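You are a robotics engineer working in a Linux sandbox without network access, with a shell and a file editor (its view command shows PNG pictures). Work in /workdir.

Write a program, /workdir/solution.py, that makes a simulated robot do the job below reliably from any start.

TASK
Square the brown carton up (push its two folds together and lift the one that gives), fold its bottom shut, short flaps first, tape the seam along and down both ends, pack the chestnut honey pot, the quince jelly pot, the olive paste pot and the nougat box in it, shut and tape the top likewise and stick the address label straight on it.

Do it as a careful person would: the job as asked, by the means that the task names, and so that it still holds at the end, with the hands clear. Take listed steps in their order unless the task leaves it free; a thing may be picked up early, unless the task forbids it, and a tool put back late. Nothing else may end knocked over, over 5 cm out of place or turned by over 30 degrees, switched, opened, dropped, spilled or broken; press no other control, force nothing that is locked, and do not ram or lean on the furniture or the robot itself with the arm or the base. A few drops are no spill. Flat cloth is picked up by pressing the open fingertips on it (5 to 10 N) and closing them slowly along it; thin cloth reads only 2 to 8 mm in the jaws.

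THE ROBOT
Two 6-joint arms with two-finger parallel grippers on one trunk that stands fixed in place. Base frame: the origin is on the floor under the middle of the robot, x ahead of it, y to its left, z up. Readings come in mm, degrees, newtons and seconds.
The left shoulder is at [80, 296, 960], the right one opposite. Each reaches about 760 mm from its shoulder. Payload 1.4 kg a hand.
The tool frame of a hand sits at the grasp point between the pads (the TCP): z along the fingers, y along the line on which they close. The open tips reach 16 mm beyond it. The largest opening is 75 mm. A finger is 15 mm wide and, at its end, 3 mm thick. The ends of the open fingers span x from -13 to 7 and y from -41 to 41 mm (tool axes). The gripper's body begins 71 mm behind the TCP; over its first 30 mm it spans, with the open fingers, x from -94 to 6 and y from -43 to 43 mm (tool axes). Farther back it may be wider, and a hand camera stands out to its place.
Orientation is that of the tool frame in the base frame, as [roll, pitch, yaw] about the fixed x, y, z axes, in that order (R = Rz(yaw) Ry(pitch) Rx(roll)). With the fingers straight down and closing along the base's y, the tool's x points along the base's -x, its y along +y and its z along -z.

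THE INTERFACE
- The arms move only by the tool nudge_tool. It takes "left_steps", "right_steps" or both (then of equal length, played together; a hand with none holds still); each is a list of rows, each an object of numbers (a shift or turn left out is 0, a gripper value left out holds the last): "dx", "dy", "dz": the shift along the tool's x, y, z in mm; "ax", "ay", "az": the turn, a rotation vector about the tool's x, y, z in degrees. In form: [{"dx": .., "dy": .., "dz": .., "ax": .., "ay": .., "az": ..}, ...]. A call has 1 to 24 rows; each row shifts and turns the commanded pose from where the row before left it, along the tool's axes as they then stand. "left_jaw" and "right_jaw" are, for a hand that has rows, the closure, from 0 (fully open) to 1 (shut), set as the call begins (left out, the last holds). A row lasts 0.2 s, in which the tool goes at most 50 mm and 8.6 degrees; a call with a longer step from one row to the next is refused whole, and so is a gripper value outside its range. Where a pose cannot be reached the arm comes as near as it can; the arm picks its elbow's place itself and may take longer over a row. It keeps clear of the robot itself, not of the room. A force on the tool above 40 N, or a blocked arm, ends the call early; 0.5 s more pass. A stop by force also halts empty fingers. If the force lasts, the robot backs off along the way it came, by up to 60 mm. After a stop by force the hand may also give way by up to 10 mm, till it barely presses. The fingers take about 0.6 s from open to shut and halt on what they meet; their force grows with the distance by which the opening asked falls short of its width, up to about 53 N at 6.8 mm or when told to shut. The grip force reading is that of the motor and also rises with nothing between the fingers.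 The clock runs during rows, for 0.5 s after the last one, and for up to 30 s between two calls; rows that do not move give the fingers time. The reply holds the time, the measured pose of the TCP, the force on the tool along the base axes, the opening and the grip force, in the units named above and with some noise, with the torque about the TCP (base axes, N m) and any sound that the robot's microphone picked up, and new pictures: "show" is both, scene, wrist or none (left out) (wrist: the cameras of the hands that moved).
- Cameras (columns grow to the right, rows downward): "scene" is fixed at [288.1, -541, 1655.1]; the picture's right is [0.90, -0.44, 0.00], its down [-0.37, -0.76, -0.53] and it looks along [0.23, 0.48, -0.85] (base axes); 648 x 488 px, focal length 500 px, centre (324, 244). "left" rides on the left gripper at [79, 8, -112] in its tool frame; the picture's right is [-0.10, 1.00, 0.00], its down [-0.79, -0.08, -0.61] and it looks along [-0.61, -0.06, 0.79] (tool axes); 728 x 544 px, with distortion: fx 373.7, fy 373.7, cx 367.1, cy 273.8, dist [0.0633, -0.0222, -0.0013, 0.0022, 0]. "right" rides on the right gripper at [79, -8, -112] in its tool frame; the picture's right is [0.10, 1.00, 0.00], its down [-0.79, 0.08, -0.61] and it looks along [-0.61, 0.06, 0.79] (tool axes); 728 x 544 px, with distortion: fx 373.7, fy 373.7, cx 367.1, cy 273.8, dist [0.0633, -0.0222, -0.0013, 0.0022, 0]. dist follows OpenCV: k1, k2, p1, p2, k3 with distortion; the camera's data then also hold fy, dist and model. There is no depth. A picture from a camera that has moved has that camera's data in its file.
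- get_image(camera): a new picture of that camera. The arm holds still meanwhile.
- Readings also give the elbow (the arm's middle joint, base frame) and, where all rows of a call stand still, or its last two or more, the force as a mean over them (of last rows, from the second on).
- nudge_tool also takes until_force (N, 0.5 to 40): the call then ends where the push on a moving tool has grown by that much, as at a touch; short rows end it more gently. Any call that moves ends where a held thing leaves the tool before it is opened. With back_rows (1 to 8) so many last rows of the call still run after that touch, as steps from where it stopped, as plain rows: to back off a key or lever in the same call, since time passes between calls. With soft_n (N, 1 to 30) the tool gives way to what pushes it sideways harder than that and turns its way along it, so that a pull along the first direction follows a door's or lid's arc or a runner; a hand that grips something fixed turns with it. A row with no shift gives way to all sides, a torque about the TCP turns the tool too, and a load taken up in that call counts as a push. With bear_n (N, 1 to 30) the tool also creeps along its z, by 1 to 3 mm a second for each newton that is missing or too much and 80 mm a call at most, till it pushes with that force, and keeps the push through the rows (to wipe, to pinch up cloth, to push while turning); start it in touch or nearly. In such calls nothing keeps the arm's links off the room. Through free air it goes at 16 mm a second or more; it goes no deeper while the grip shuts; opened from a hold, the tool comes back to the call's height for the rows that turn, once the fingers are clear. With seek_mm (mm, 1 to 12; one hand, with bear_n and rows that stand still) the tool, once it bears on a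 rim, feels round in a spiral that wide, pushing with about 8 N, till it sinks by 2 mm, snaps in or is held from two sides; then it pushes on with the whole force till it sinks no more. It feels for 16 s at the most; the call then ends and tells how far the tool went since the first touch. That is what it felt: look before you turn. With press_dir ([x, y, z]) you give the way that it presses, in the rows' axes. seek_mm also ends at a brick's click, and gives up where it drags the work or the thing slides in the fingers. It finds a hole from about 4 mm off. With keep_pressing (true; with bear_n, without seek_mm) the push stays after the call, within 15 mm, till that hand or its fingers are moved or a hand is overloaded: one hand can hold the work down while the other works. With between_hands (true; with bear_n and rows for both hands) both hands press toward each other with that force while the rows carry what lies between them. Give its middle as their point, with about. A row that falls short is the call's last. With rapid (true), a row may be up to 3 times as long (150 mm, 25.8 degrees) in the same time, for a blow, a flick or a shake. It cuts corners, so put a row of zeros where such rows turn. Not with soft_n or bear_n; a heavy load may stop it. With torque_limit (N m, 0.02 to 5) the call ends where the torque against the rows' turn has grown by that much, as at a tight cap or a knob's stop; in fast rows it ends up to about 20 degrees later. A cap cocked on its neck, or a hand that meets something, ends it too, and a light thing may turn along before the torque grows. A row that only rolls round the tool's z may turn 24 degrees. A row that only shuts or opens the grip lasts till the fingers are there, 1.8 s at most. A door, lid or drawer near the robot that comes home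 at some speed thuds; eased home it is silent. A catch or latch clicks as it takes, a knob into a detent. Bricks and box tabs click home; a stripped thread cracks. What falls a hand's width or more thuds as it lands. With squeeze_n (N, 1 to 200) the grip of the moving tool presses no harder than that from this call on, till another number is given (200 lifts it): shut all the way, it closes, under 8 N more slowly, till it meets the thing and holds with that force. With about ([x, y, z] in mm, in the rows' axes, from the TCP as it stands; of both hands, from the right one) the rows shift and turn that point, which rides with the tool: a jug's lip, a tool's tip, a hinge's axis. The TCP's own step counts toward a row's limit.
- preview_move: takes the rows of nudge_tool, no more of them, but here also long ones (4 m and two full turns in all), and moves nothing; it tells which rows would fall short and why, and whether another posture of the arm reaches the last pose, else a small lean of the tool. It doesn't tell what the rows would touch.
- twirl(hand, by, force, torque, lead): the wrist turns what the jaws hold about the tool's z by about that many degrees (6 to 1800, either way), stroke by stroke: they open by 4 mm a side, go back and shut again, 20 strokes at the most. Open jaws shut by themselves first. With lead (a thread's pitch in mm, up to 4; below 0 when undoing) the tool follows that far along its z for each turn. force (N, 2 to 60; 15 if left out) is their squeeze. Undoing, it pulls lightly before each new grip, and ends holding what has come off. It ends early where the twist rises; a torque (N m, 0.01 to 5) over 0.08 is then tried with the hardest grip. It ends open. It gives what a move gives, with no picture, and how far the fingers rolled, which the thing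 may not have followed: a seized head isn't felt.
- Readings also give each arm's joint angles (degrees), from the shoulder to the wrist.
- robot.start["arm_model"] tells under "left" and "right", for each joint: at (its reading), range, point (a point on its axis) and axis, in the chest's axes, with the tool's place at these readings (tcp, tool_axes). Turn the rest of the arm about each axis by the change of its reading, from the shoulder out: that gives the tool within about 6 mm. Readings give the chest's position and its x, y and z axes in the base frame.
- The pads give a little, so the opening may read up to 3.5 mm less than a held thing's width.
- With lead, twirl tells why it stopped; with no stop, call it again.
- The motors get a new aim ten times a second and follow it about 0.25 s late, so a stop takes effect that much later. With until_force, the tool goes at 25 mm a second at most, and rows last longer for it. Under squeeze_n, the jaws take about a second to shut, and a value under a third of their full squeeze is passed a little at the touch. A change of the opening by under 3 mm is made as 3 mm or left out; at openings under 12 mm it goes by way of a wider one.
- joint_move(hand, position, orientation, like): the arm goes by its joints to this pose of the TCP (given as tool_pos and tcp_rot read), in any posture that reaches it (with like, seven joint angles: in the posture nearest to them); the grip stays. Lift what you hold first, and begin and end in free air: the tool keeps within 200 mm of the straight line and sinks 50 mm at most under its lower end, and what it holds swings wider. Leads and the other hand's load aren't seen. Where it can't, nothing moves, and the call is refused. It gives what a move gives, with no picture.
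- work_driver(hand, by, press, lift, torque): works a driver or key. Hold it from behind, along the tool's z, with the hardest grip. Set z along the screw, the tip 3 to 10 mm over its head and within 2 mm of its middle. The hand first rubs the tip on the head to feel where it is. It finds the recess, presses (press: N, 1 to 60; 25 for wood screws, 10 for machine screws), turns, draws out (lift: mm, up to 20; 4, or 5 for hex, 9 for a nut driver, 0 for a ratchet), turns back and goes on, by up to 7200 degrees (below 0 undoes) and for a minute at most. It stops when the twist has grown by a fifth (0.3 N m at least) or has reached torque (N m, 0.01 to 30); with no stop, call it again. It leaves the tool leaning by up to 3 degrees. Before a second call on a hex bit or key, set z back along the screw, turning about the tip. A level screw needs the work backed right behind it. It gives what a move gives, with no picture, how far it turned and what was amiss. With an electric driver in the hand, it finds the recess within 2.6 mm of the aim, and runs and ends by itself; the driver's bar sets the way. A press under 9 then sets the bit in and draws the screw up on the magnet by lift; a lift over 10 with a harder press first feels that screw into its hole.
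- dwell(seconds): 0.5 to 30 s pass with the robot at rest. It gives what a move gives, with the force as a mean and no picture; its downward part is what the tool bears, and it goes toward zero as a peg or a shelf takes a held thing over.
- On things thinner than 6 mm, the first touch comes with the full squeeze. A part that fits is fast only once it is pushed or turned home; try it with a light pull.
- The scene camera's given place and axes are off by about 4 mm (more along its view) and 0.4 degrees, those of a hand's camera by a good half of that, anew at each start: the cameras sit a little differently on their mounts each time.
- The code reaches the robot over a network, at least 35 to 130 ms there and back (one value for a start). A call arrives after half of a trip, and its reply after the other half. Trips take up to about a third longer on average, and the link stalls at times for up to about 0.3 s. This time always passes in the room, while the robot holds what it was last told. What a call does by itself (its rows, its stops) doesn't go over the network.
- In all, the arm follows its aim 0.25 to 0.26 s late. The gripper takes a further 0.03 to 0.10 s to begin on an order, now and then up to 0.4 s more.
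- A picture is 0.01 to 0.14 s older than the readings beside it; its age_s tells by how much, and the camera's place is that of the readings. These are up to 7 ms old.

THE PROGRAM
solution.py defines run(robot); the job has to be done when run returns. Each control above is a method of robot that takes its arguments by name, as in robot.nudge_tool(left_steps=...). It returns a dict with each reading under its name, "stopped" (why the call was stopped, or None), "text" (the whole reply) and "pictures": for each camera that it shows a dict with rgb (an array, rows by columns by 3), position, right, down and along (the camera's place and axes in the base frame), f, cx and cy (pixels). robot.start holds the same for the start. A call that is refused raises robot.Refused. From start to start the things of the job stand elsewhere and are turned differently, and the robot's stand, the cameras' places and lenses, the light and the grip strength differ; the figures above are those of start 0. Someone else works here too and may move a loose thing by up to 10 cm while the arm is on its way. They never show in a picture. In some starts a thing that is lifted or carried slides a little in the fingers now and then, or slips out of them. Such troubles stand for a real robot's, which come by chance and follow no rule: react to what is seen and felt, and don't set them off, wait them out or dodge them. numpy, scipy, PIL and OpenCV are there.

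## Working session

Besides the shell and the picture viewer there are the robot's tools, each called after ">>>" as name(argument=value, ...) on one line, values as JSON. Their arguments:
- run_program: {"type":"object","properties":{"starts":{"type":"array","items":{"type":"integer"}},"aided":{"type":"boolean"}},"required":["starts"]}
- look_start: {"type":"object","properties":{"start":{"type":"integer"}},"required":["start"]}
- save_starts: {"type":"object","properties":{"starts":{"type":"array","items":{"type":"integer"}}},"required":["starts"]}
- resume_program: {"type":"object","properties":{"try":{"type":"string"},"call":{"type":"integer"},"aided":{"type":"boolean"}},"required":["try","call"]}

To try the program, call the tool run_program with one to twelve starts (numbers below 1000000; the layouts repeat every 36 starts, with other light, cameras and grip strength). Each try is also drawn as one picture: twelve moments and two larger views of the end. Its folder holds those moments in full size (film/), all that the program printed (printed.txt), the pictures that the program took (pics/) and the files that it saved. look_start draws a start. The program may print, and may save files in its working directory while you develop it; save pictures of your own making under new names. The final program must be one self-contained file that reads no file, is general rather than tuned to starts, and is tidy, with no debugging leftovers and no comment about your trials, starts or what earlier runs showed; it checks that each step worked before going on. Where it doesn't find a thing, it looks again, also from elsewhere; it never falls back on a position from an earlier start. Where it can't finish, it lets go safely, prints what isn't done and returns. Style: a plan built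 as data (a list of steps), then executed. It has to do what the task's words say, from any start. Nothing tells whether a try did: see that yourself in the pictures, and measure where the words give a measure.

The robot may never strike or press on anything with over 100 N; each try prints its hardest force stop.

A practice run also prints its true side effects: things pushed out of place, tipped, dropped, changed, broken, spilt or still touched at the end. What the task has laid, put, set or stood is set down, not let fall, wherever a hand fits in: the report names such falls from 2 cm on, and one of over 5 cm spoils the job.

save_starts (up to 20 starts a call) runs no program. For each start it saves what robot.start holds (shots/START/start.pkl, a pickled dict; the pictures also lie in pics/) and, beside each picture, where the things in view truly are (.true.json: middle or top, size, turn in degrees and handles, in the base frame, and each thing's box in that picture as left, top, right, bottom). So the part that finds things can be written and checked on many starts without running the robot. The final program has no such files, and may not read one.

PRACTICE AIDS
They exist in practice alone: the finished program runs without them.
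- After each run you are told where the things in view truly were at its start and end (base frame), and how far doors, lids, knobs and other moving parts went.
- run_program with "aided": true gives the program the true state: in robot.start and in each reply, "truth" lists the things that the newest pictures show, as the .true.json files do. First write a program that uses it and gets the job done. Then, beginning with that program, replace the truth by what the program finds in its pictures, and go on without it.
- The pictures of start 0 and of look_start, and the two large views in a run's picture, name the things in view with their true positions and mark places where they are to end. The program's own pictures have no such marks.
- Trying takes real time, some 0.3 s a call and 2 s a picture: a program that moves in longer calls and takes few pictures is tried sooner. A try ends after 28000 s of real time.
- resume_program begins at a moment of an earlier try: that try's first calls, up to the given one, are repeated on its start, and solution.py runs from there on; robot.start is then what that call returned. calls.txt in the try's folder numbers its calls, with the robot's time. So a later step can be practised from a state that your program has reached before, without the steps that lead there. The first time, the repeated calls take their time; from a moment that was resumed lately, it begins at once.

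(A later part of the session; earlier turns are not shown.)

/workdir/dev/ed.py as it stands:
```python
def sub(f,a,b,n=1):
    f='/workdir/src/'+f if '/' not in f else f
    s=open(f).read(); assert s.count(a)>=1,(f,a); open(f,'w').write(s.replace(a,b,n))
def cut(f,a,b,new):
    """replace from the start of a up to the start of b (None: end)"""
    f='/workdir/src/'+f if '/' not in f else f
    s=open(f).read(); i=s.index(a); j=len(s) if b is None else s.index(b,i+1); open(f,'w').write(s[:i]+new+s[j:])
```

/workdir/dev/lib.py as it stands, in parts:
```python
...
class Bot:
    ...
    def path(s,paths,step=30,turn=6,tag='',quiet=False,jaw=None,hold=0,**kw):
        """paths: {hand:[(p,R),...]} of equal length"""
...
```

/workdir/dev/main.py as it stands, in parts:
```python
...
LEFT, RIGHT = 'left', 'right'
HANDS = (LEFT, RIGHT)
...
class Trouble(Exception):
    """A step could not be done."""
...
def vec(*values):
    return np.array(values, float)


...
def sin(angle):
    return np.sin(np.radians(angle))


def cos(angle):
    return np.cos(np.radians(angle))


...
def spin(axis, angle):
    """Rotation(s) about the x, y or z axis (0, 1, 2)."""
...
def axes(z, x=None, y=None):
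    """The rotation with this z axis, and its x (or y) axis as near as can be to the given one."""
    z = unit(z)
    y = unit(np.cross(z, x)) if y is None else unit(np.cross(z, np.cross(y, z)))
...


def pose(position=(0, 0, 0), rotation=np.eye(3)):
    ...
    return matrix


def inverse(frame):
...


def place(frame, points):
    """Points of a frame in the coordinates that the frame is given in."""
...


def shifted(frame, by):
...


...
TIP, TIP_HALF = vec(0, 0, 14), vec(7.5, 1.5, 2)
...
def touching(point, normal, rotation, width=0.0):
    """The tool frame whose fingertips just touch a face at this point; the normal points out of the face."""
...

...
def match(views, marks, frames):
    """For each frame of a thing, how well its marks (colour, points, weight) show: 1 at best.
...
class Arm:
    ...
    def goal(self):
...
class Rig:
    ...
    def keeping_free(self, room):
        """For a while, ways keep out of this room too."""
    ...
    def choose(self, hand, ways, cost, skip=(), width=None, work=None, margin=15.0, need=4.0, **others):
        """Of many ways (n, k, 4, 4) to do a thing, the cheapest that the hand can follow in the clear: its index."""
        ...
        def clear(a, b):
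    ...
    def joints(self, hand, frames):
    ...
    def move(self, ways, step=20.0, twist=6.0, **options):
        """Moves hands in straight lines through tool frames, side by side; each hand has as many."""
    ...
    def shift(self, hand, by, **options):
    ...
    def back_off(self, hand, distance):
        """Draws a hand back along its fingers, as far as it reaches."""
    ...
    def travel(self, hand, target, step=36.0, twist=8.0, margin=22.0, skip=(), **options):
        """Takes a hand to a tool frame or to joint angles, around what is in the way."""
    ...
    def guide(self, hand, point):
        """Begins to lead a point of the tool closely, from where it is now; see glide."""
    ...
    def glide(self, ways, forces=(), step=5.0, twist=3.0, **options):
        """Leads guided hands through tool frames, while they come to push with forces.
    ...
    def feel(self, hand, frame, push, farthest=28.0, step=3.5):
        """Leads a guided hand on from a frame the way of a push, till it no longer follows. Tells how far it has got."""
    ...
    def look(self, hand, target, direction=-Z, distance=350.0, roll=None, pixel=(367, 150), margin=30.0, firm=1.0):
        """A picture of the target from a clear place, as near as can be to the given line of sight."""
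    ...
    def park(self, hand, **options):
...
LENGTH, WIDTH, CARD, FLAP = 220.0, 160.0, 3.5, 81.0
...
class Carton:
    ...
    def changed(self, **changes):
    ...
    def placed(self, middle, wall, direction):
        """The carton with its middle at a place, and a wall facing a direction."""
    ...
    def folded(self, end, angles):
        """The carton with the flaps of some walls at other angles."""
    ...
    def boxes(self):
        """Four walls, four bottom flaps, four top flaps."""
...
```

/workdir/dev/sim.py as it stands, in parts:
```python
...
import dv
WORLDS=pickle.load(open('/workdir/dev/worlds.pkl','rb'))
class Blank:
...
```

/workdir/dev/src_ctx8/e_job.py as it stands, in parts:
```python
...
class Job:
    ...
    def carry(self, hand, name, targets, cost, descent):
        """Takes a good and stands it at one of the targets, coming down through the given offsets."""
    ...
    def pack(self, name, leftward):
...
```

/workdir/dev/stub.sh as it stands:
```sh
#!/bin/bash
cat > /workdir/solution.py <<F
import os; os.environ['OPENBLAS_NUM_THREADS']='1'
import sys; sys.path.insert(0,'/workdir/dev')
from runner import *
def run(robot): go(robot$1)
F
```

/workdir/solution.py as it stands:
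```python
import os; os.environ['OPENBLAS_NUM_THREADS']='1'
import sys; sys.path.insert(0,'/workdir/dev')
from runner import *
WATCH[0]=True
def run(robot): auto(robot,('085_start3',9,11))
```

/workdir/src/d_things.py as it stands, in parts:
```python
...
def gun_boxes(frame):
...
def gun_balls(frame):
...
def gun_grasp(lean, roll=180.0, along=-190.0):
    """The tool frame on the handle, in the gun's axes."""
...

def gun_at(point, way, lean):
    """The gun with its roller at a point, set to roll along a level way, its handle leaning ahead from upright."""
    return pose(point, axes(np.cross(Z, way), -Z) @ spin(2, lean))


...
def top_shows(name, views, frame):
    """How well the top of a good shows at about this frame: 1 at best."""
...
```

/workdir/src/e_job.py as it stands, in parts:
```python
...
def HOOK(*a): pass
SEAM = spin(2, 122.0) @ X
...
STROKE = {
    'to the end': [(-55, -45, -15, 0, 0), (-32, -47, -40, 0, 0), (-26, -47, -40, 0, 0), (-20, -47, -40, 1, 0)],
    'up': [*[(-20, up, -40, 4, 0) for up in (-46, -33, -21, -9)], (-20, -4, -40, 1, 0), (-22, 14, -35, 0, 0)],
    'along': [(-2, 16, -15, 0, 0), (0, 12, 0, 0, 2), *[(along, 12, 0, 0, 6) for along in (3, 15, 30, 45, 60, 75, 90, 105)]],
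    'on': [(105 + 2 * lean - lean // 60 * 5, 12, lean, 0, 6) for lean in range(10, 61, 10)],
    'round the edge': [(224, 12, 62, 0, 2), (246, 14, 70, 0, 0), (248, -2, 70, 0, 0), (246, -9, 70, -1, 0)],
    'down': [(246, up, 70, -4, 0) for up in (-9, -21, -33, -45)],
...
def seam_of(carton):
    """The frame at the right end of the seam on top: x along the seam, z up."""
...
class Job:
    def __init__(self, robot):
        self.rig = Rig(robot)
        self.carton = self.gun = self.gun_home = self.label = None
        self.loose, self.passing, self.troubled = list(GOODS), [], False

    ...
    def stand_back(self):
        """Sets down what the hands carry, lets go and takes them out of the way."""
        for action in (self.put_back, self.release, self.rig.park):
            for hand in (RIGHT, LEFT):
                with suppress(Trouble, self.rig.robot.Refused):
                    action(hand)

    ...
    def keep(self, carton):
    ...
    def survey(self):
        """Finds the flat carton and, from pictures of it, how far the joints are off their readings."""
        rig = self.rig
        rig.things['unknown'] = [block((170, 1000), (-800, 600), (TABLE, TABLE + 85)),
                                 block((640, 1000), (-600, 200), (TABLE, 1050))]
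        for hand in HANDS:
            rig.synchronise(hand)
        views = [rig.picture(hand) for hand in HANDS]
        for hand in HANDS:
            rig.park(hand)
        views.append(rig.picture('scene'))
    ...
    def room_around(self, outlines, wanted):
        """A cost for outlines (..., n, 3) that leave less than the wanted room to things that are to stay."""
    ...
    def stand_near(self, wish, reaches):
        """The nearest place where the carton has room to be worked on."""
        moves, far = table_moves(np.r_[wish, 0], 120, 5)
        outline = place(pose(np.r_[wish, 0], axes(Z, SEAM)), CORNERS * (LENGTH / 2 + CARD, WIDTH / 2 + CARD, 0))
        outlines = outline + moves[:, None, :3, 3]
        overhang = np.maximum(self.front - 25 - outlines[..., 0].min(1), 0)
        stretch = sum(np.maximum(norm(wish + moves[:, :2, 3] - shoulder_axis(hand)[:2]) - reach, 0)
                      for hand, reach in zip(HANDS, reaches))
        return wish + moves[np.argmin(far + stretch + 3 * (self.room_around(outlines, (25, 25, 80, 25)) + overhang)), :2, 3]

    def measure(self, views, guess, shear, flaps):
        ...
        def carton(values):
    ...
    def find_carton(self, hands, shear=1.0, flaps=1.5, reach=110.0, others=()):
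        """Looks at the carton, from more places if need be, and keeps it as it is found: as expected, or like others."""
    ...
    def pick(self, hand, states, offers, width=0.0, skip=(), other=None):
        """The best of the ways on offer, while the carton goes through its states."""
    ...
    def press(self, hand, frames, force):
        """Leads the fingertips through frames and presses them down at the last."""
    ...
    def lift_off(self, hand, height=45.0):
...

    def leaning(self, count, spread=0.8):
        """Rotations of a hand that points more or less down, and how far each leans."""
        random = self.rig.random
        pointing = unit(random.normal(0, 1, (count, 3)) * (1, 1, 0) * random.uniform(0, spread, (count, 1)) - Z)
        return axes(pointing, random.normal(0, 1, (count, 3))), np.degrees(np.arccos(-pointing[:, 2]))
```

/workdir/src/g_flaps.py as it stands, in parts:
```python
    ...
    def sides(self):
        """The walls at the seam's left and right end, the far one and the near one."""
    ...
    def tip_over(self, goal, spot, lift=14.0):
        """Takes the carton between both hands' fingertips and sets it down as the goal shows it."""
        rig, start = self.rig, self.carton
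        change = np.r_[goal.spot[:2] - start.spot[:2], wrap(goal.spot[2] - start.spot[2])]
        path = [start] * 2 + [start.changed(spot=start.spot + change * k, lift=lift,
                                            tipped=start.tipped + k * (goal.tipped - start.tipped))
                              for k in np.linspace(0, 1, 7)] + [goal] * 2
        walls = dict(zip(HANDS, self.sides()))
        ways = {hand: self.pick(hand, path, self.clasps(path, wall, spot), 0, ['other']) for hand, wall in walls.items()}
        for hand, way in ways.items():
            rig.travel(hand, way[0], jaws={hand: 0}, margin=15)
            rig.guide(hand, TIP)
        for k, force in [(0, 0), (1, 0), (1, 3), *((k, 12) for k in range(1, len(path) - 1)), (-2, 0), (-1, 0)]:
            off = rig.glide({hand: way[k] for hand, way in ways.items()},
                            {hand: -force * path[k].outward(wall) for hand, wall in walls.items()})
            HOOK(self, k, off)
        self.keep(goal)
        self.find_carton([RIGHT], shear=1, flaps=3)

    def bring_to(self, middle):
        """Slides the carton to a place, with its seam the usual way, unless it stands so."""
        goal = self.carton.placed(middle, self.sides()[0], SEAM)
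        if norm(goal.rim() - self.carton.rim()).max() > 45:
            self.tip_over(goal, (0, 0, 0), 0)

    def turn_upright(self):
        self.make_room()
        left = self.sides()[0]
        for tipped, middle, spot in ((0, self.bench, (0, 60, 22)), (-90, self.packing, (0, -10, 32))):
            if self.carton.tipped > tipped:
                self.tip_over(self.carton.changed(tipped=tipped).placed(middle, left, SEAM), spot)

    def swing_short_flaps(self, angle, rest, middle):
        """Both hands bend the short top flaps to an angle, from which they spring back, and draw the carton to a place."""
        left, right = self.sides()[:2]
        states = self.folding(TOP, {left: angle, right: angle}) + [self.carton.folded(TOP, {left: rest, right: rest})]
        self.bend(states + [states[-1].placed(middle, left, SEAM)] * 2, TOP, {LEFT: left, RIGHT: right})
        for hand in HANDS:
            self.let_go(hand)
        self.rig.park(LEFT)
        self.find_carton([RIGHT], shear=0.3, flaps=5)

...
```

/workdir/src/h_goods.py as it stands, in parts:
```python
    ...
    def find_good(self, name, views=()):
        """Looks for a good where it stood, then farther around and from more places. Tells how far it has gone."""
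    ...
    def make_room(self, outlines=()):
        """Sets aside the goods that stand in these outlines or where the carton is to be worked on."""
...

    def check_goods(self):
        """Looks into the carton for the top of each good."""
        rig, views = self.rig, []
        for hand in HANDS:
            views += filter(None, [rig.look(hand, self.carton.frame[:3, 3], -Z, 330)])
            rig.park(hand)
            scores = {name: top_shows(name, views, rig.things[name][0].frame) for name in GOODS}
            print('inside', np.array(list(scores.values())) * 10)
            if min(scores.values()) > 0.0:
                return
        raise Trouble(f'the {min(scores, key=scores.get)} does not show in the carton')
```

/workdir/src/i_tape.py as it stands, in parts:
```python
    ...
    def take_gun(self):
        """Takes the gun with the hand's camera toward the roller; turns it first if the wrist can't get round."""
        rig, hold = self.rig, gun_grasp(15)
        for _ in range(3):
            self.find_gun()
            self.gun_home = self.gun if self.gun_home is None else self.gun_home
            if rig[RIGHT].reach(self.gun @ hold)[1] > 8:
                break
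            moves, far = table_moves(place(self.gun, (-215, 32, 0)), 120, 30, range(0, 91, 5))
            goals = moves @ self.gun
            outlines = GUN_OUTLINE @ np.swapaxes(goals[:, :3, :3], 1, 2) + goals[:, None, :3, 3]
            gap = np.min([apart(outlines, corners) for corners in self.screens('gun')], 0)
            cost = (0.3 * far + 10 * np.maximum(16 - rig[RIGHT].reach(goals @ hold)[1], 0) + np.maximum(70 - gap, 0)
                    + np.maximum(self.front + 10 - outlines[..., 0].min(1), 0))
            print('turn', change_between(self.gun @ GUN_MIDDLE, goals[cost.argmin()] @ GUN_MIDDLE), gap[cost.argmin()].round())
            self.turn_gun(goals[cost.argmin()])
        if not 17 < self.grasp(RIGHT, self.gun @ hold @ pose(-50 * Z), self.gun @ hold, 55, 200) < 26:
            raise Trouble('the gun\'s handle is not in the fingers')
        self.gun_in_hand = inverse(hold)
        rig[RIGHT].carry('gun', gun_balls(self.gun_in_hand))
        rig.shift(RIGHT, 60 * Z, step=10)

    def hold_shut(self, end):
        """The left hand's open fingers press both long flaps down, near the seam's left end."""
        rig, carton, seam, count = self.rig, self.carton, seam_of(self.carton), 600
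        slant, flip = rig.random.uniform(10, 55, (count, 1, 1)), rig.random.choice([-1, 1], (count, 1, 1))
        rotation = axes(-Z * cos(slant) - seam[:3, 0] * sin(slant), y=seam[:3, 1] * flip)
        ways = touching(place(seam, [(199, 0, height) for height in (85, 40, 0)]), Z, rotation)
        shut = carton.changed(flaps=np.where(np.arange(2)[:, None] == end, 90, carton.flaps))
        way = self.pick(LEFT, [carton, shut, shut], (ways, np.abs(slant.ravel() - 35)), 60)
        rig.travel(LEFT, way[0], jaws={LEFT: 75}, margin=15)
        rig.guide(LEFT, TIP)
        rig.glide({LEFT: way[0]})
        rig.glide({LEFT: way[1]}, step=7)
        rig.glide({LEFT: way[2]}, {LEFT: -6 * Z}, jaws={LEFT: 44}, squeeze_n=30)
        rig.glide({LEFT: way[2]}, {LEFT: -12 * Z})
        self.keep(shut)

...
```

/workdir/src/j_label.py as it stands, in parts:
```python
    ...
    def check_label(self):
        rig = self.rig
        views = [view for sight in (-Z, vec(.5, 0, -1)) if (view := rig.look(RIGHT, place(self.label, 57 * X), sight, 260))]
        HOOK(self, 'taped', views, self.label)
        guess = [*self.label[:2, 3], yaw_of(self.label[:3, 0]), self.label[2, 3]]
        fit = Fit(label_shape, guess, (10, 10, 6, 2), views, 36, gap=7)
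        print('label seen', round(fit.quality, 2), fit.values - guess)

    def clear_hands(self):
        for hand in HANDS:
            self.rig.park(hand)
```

```bash
cd /workdir && cp -r src dev/src_ctx12 && cat dev/ed.py && cat > /tmp/e3.py <<'E'
import sys; sys.path.insert(0,'/workdir/dev')
from ed import *
sub('e_job.py',"""    'up': [*[(-20, up, -40, 4, 0) for up in (-46, -33, -21, -9)], (-20, -4, -40, 1, 0), (-22, 14, -35, 0, 0)],
    'along': [(-2, 16, -15, 0, 0), (0, 12, 0, 0, 2), *[(along, 12, 0, 0, 6) for along in (3, 15, 30, 45, 60, 75, 90, 105)]],
""","""    'up': [*[(-20, up, -40, 4, 0) for up in (-46, -33, -21, -9)], (-20, -4, -40, 1, 0), (-22, 14, -35, 0, 0)],
    'onto the top': [(-10, 16, -24, 0, 0), (0, 15, -12, 0, 0), (6, 12, 0, 0, 2), (11, 12, 0, 0, 6)],
    'along': [(along, 12, 0, 0, 6) for along in (32, 45, 60, 75, 90, 105)],
""")
sub('e_job.py',"""        return wish + moves[np.argmin(far + stretch + 3 * (self.room_around(outlines, (25, 25, 80, 25)) + overhang)), :2, 3]
""","""        tight = self.room_around(outlines, (25, 25, 80, 25)) + np.maximum(-20 - moves[:, 0, 3], 0)
        return wish + moves[np.argmin(far + stretch + 3 * (tight + overhang)), :2, 3]
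""")
sub('e_job.py',"self.loose, self.passing, self.troubled = list(GOODS), [], False","self.loose, self.taped, self.passing, self.troubled = list(GOODS), set(), [], False")
sub('e_job.py',"""        for action in (self.put_back, self.release, self.rig.park):
            for hand in (RIGHT, LEFT):
""","""        for hand in (RIGHT, LEFT, RIGHT):
            for action in (self.put_back, self.release, self.rig.park):
""")
sub('e_job.py',"""    def leaning(self, count, spread=0.8):""","""    def leaning(self, count, spread=0.8, about=-Z):""")
sub('e_job.py',"""random.uniform(0, spread, (count, 1)) - Z)""","""random.uniform(0, spread, (count, 1)) + about)""")
sub('d_things.py',"""def gun_at(""","""GUN_HOLD = gun_grasp(15)
GUN_IN_HAND = inverse(GUN_HOLD)


def gun_at(""")
cut('i_tape.py',"    def hold_shut(",None,'''    def hold_shut(self, shut):
        """The left hand's open fingers press both long flaps down, near the seam's left end."""
        rig, seam, count = self.rig, seam_of(shut), 600
        slant, flip = rig.random.uniform(10, 55, (count, 1, 1)), rig.random.choice([-1, 1], (count, 1, 1))
        rotation = axes(-Z * cos(slant) - seam[:3, 0] * sin(slant), y=seam[:3, 1] * flip)
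        ways = touching(place(seam, [(199, 0, height) for height in (85, 40, 0)]), Z, rotation)
        way = self.pick(LEFT, [self.carton, shut, shut], (ways, np.abs(slant.ravel() - 35)), 60)
        rig.travel(LEFT, way[0], jaws={LEFT: 75}, margin=15)
        rig.guide(LEFT, TIP)
        rig.glide({LEFT: way[0]})
        rig.glide({LEFT: way[1]}, step=7)
        rig.glide({LEFT: way[2]}, {LEFT: -6 * Z}, jaws={LEFT: 44}, squeeze_n=30)
        rig.glide({LEFT: way[2]}, {LEFT: -12 * Z})
        self.keep(shut)

    def holding(self, row, by=0.0):
        """The right hand's frame for a row of the stroke, shifted along the seam."""
        seam = seam_of(self.carton)
        return gun_at(place(seam, (row[0] + by, 0, row[1])), seam[:3, 0], float(row[2])) @ GUN_HOLD

    def roll(self, rows, by=0.0):
        along = seam_of(self.carton)[:3, 0]
        for row in rows:
            missed = self.rig.glide({RIGHT: self.holding(row, by)}, {RIGHT: row[3] * along - row[4] * Z})[RIGHT]
            HOOK(self, row, missed)
            if abs(missed[:3] @ along) > 28:
                raise Trouble('the gun is held up')

    def roll_up_to_wall(self, rows):
        """Goes through rows and on till the roller bears on the end wall. Tells how far along the seam it went on."""
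        self.roll(rows[:-1])
        return rows[-1][3] * self.rig.feel(RIGHT, self.holding(rows[-1]), rows[-1][3] * seam_of(self.carton)[:3, 0])

    def beside_seam(self, end, need):
        """How the left fingertips come to hold the carton down where the gun can pass them; and the shut carton."""
        rig, count, shut = self.rig, 5000, self.carton.folded(end, dict.fromkeys(range(4), 90))
        rotation, lean = self.leaning(count, 0.6, vec(0.1, -0.4, -1))
        spots = place(seam_of(shut), rig.random.uniform((150, -70, 0), (200, -45, 0), (count, 3)))
        ways = np.stack([touching(spots + height * Z, Z, rotation) for height in (34, 0, 0, 0)], 1)
        passing = np.array([*map(self.holding, STROKE['round the edge'][:2] + STROKE['cut'][::3])])
        with rig.keeping_free([box for frame in passing for box in gun_boxes(frame @ GUN_IN_HAND)]):
            return ways[rig.choose(LEFT, ways, 0.2 * lean, ['carton'], 0, shut.boxes(), 25, need,
                                   other=rig.joints(RIGHT, passing))], shut

    def tape(self, holding_way):
        """Rolls the tape up the right end, along the seam and down the left end, and cuts it there.

        Tells whether it has stayed in one piece till then.
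        """
        rig = self.rig
        rig.travel(RIGHT, self.holding(STROKE['to the end'][0]), step=25, twist=6)
        rig.guide(RIGHT, GUN_IN_HAND[:3, 3])
        rig.heard.clear()
        wall = self.roll_up_to_wall(STROKE['to the end'])
        self.roll(STROKE['up'] + STROKE['onto the top'], wall)
        self.roll(STROKE['along'])
        self.lift_off(LEFT)
        rig.park(LEFT)
        self.roll(STROKE['on'])
        rig.travel(LEFT, holding_way[0], jaws={LEFT: 0}, margin=15)
        self.press(LEFT, holding_way[:2], 12)
        wall = self.roll_up_to_wall(STROKE['round the edge'])
        self.roll(STROKE['down'], wall)
        torn = rig.heard.count('snap')
        for row in STROKE['cut']:
            self.roll([row], wall)
            if rig.heard.count('snap') > torn:
                break
        self.roll([(258, -42, row[2] - 3, 0, 0), (275, -37, 35, 0, 0)], wall)
        self.lift_off(LEFT)
        rig.park(LEFT)
        rig.shift(RIGHT, 90 * Z)
        print('rips', rig.heard.count('rip'), torn, rig.heard.count('snap'))
        return not torn

    def put_gun(self):
        rig, frame = self.rig, self.gun @ GUN_HOLD
        rig.travel(RIGHT, shifted(frame, 50 * Z), step=25, twist=6)
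        rig.guide(RIGHT, GUN_IN_HAND[:3, 3])
        for height in (25, 8, -2):
            rig.glide({RIGHT: shifted(frame, height * Z)})
        rig[RIGHT].carry()
        rig.move({RIGHT: frame}, jaws={RIGHT: 55}, hold=3)
        rig.back_off(RIGHT, 70)

    def seal(self, end):
        if end not in self.taped:
            try:
                holding_way, shut = self.beside_seam(end, 10)
            except NoRoom:
                self.bring_to(self.bench - (10, 15), 0)
                holding_way, shut = self.beside_seam(end, 2)
            self.take_gun()
            self.hold_shut(shut)
            if self.tape(holding_way):
                self.taped.add(end)
            self.put_gun()
            self.find_carton([RIGHT], shear=0.3, flaps=2)
        if end not in self.taped or not all(map(self.tape_shows, HANDS)):
            self.taped.discard(end)
            raise Trouble('the tape does not run along the seam and down both ends')

    def tape_shows(self, hand):
        """Whether the tape is seen to run down the end wall on a hand's side."""
        rig, frame = self.rig, seam_of(self.carton)
        if hand == LEFT:
            frame = frame @ pose((LENGTH + 2 * CARD) * X, spin(2, 180))
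        leg, moves = [(0, y, z) for z in (-10, -20) for y in (-8, 8)], frame @ pose(np.outer(range(-10, 11, 5), Y))
        for sight in (vec(1, 0, -1), vec(1, .5, -.7), vec(1, -.5, -.7)):
            view = rig.look(hand, frame[:3, 3], frame[:3, :3] @ sight, 260)
            shows = view is not None and match([view], [('tape', leg, 1)], moves).max() > 0.55
            HOOK(self, 'taped', [view], frame)
            print('tape seen', hand, view and match([view], [('tape', leg, 1)], moves).max().round(2))
            if shows:
                break
        rig.park(hand)
        return shows
''')
sub('i_tape.py',"rig, hold = self.rig, gun_grasp(15)","rig = self.rig")
sub('i_tape.py',"@ hold","@ GUN_HOLD",4)
sub('i_tape.py',"""        self.gun_in_hand = inverse(hold)
        rig[RIGHT].carry('gun', gun_balls(self.gun_in_hand))""","""        rig[RIGHT].carry('gun', gun_balls(GUN_IN_HAND))""")
sub('g_flaps.py',"""        self.keep(goal)
        self.find_carton([RIGHT], shear=1, flaps=3)
""","""        self.keep(goal)
        self.find_carton([RIGHT], shear=1, flaps=3, others=[goal.changed(tipped=goal.tipped + by) for by in (-90, 90) if lift])
""")
sub('g_flaps.py',"def bring_to(self, middle):","def bring_to(self, middle, within=45.0):")
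sub('g_flaps.py',".max() > 45:",".max() > within:")
cut('g_flaps.py',"    def turn_upright(","    def swing_short_flaps(",'''    def turn_upright(self):
        """Tips the carton by quarter turns, each time holding it where it comes to hang as it is to stand."""
        self.make_room()
        for _ in range(4):
            tipped, middle, spot = -90, self.packing, (0, 5 * cos(self.carton.tipped), 36)
            if self.carton.tipped == 90:
                tipped, middle, spot = 0, self.bench, (0, 60, 2)
            if self.carton.tipped != -90:
                self.tip_over(self.carton.changed(tipped=tipped).placed(middle, self.sides()[0], SEAM), spot)
        if self.carton.tipped != -90:
            raise Trouble('the carton does not come upright')

''')
cut('h_goods.py',"    def check_goods(",None,'''    def check_goods(self):
        """Looks into the carton for the top of each good; packs what is found elsewhere."""
        rig, views = self.rig, []
        for hand in HANDS:
            views += filter(None, [rig.look(hand, self.carton.frame[:3, 3], -Z, 330)])
            rig.park(hand)
            print('inside', np.array([top_shows(name, views, rig.things[name][0].frame) for name in GOODS]) * 10)
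            self.loose = [name for name in GOODS if top_shows(name, views, rig.things[name][0].frame) < 0.3]
            if not self.loose:
                return
        name = self.loose[0]
        self.find_good(name)
        self.pack(name)
        raise Trouble(f'the {name} does not show in the carton')
''')
sub('j_label.py',"""fit.values - guess)
""","""fit.values - guess)
        if fit.quality < 0.6 or abs(fit.values[2] - guess[2]) > 10:
            raise Trouble('the label is not seen to lie straight on the carton')
""")
E
python /tmp/e3.py && python dev/build.py && cd dev && OMP_NUM_THREADS=1 OPENBLAS_NUM_THREADS=1 timeout 570 python sim.py 10 30 46 66 6 19 24 35 28 71 2>&1 | cut -c1-220
```

```text
def sub(f,a,b,n=1):
    f='/workdir/src/'+f if '/' not in f else f
    s=open(f).read(); assert s.count(a)>=1,(f,a); open(f,'w').write(s.replace(a,b,n))
def cut(f,a,b,new):
    """replace from the start of a up to the start of b (None: end)"""
    f='/workdir/src/'+f if '/' not in f else f
    s=open(f).read(); i=s.index(a); j=len(s) if b is None else s.index(b,i+1); open(f,'w').write(s[:i]+new+s[j:])
10 ok [676c 4715r 88p 42s aside2 b[ 400 -120] p[370 -55]]
30 ok [663c 4698r 86p 43s aside1 b[ 455 -110] p[455 -10]]
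46 ok [674c 4646r 88p 42s aside2 b[ 400 -120] p[370 -55]]
66 ok [663c 4698r 86p 40s aside1 b[ 455 -110] p[455 -10]]
6 ok [679c 4668r 88p 52s aside2 b[ 400 -115] p[380 -55]]
19 ok [690c 4755r 88p 49s aside3 b[ 400 -145] p[360 -80]]
24 ok [677c 4738r 86p 45s aside2 b[ 395 -150] p[360 -90]]
35 ok [711c 4941r 92p 48s aside3 b[ 455 -110] p[455 -10]]
28 ok [660c 4631r 86p 44s aside1 b[ 420 -120] p[380 -55]]
71 ok [692c 4770r 90p 45s aside2 b[ 455 -110] p[455 -10]]
```

```bash
cd /workdir && dev/stub.sh
```

```text
(no output)
```

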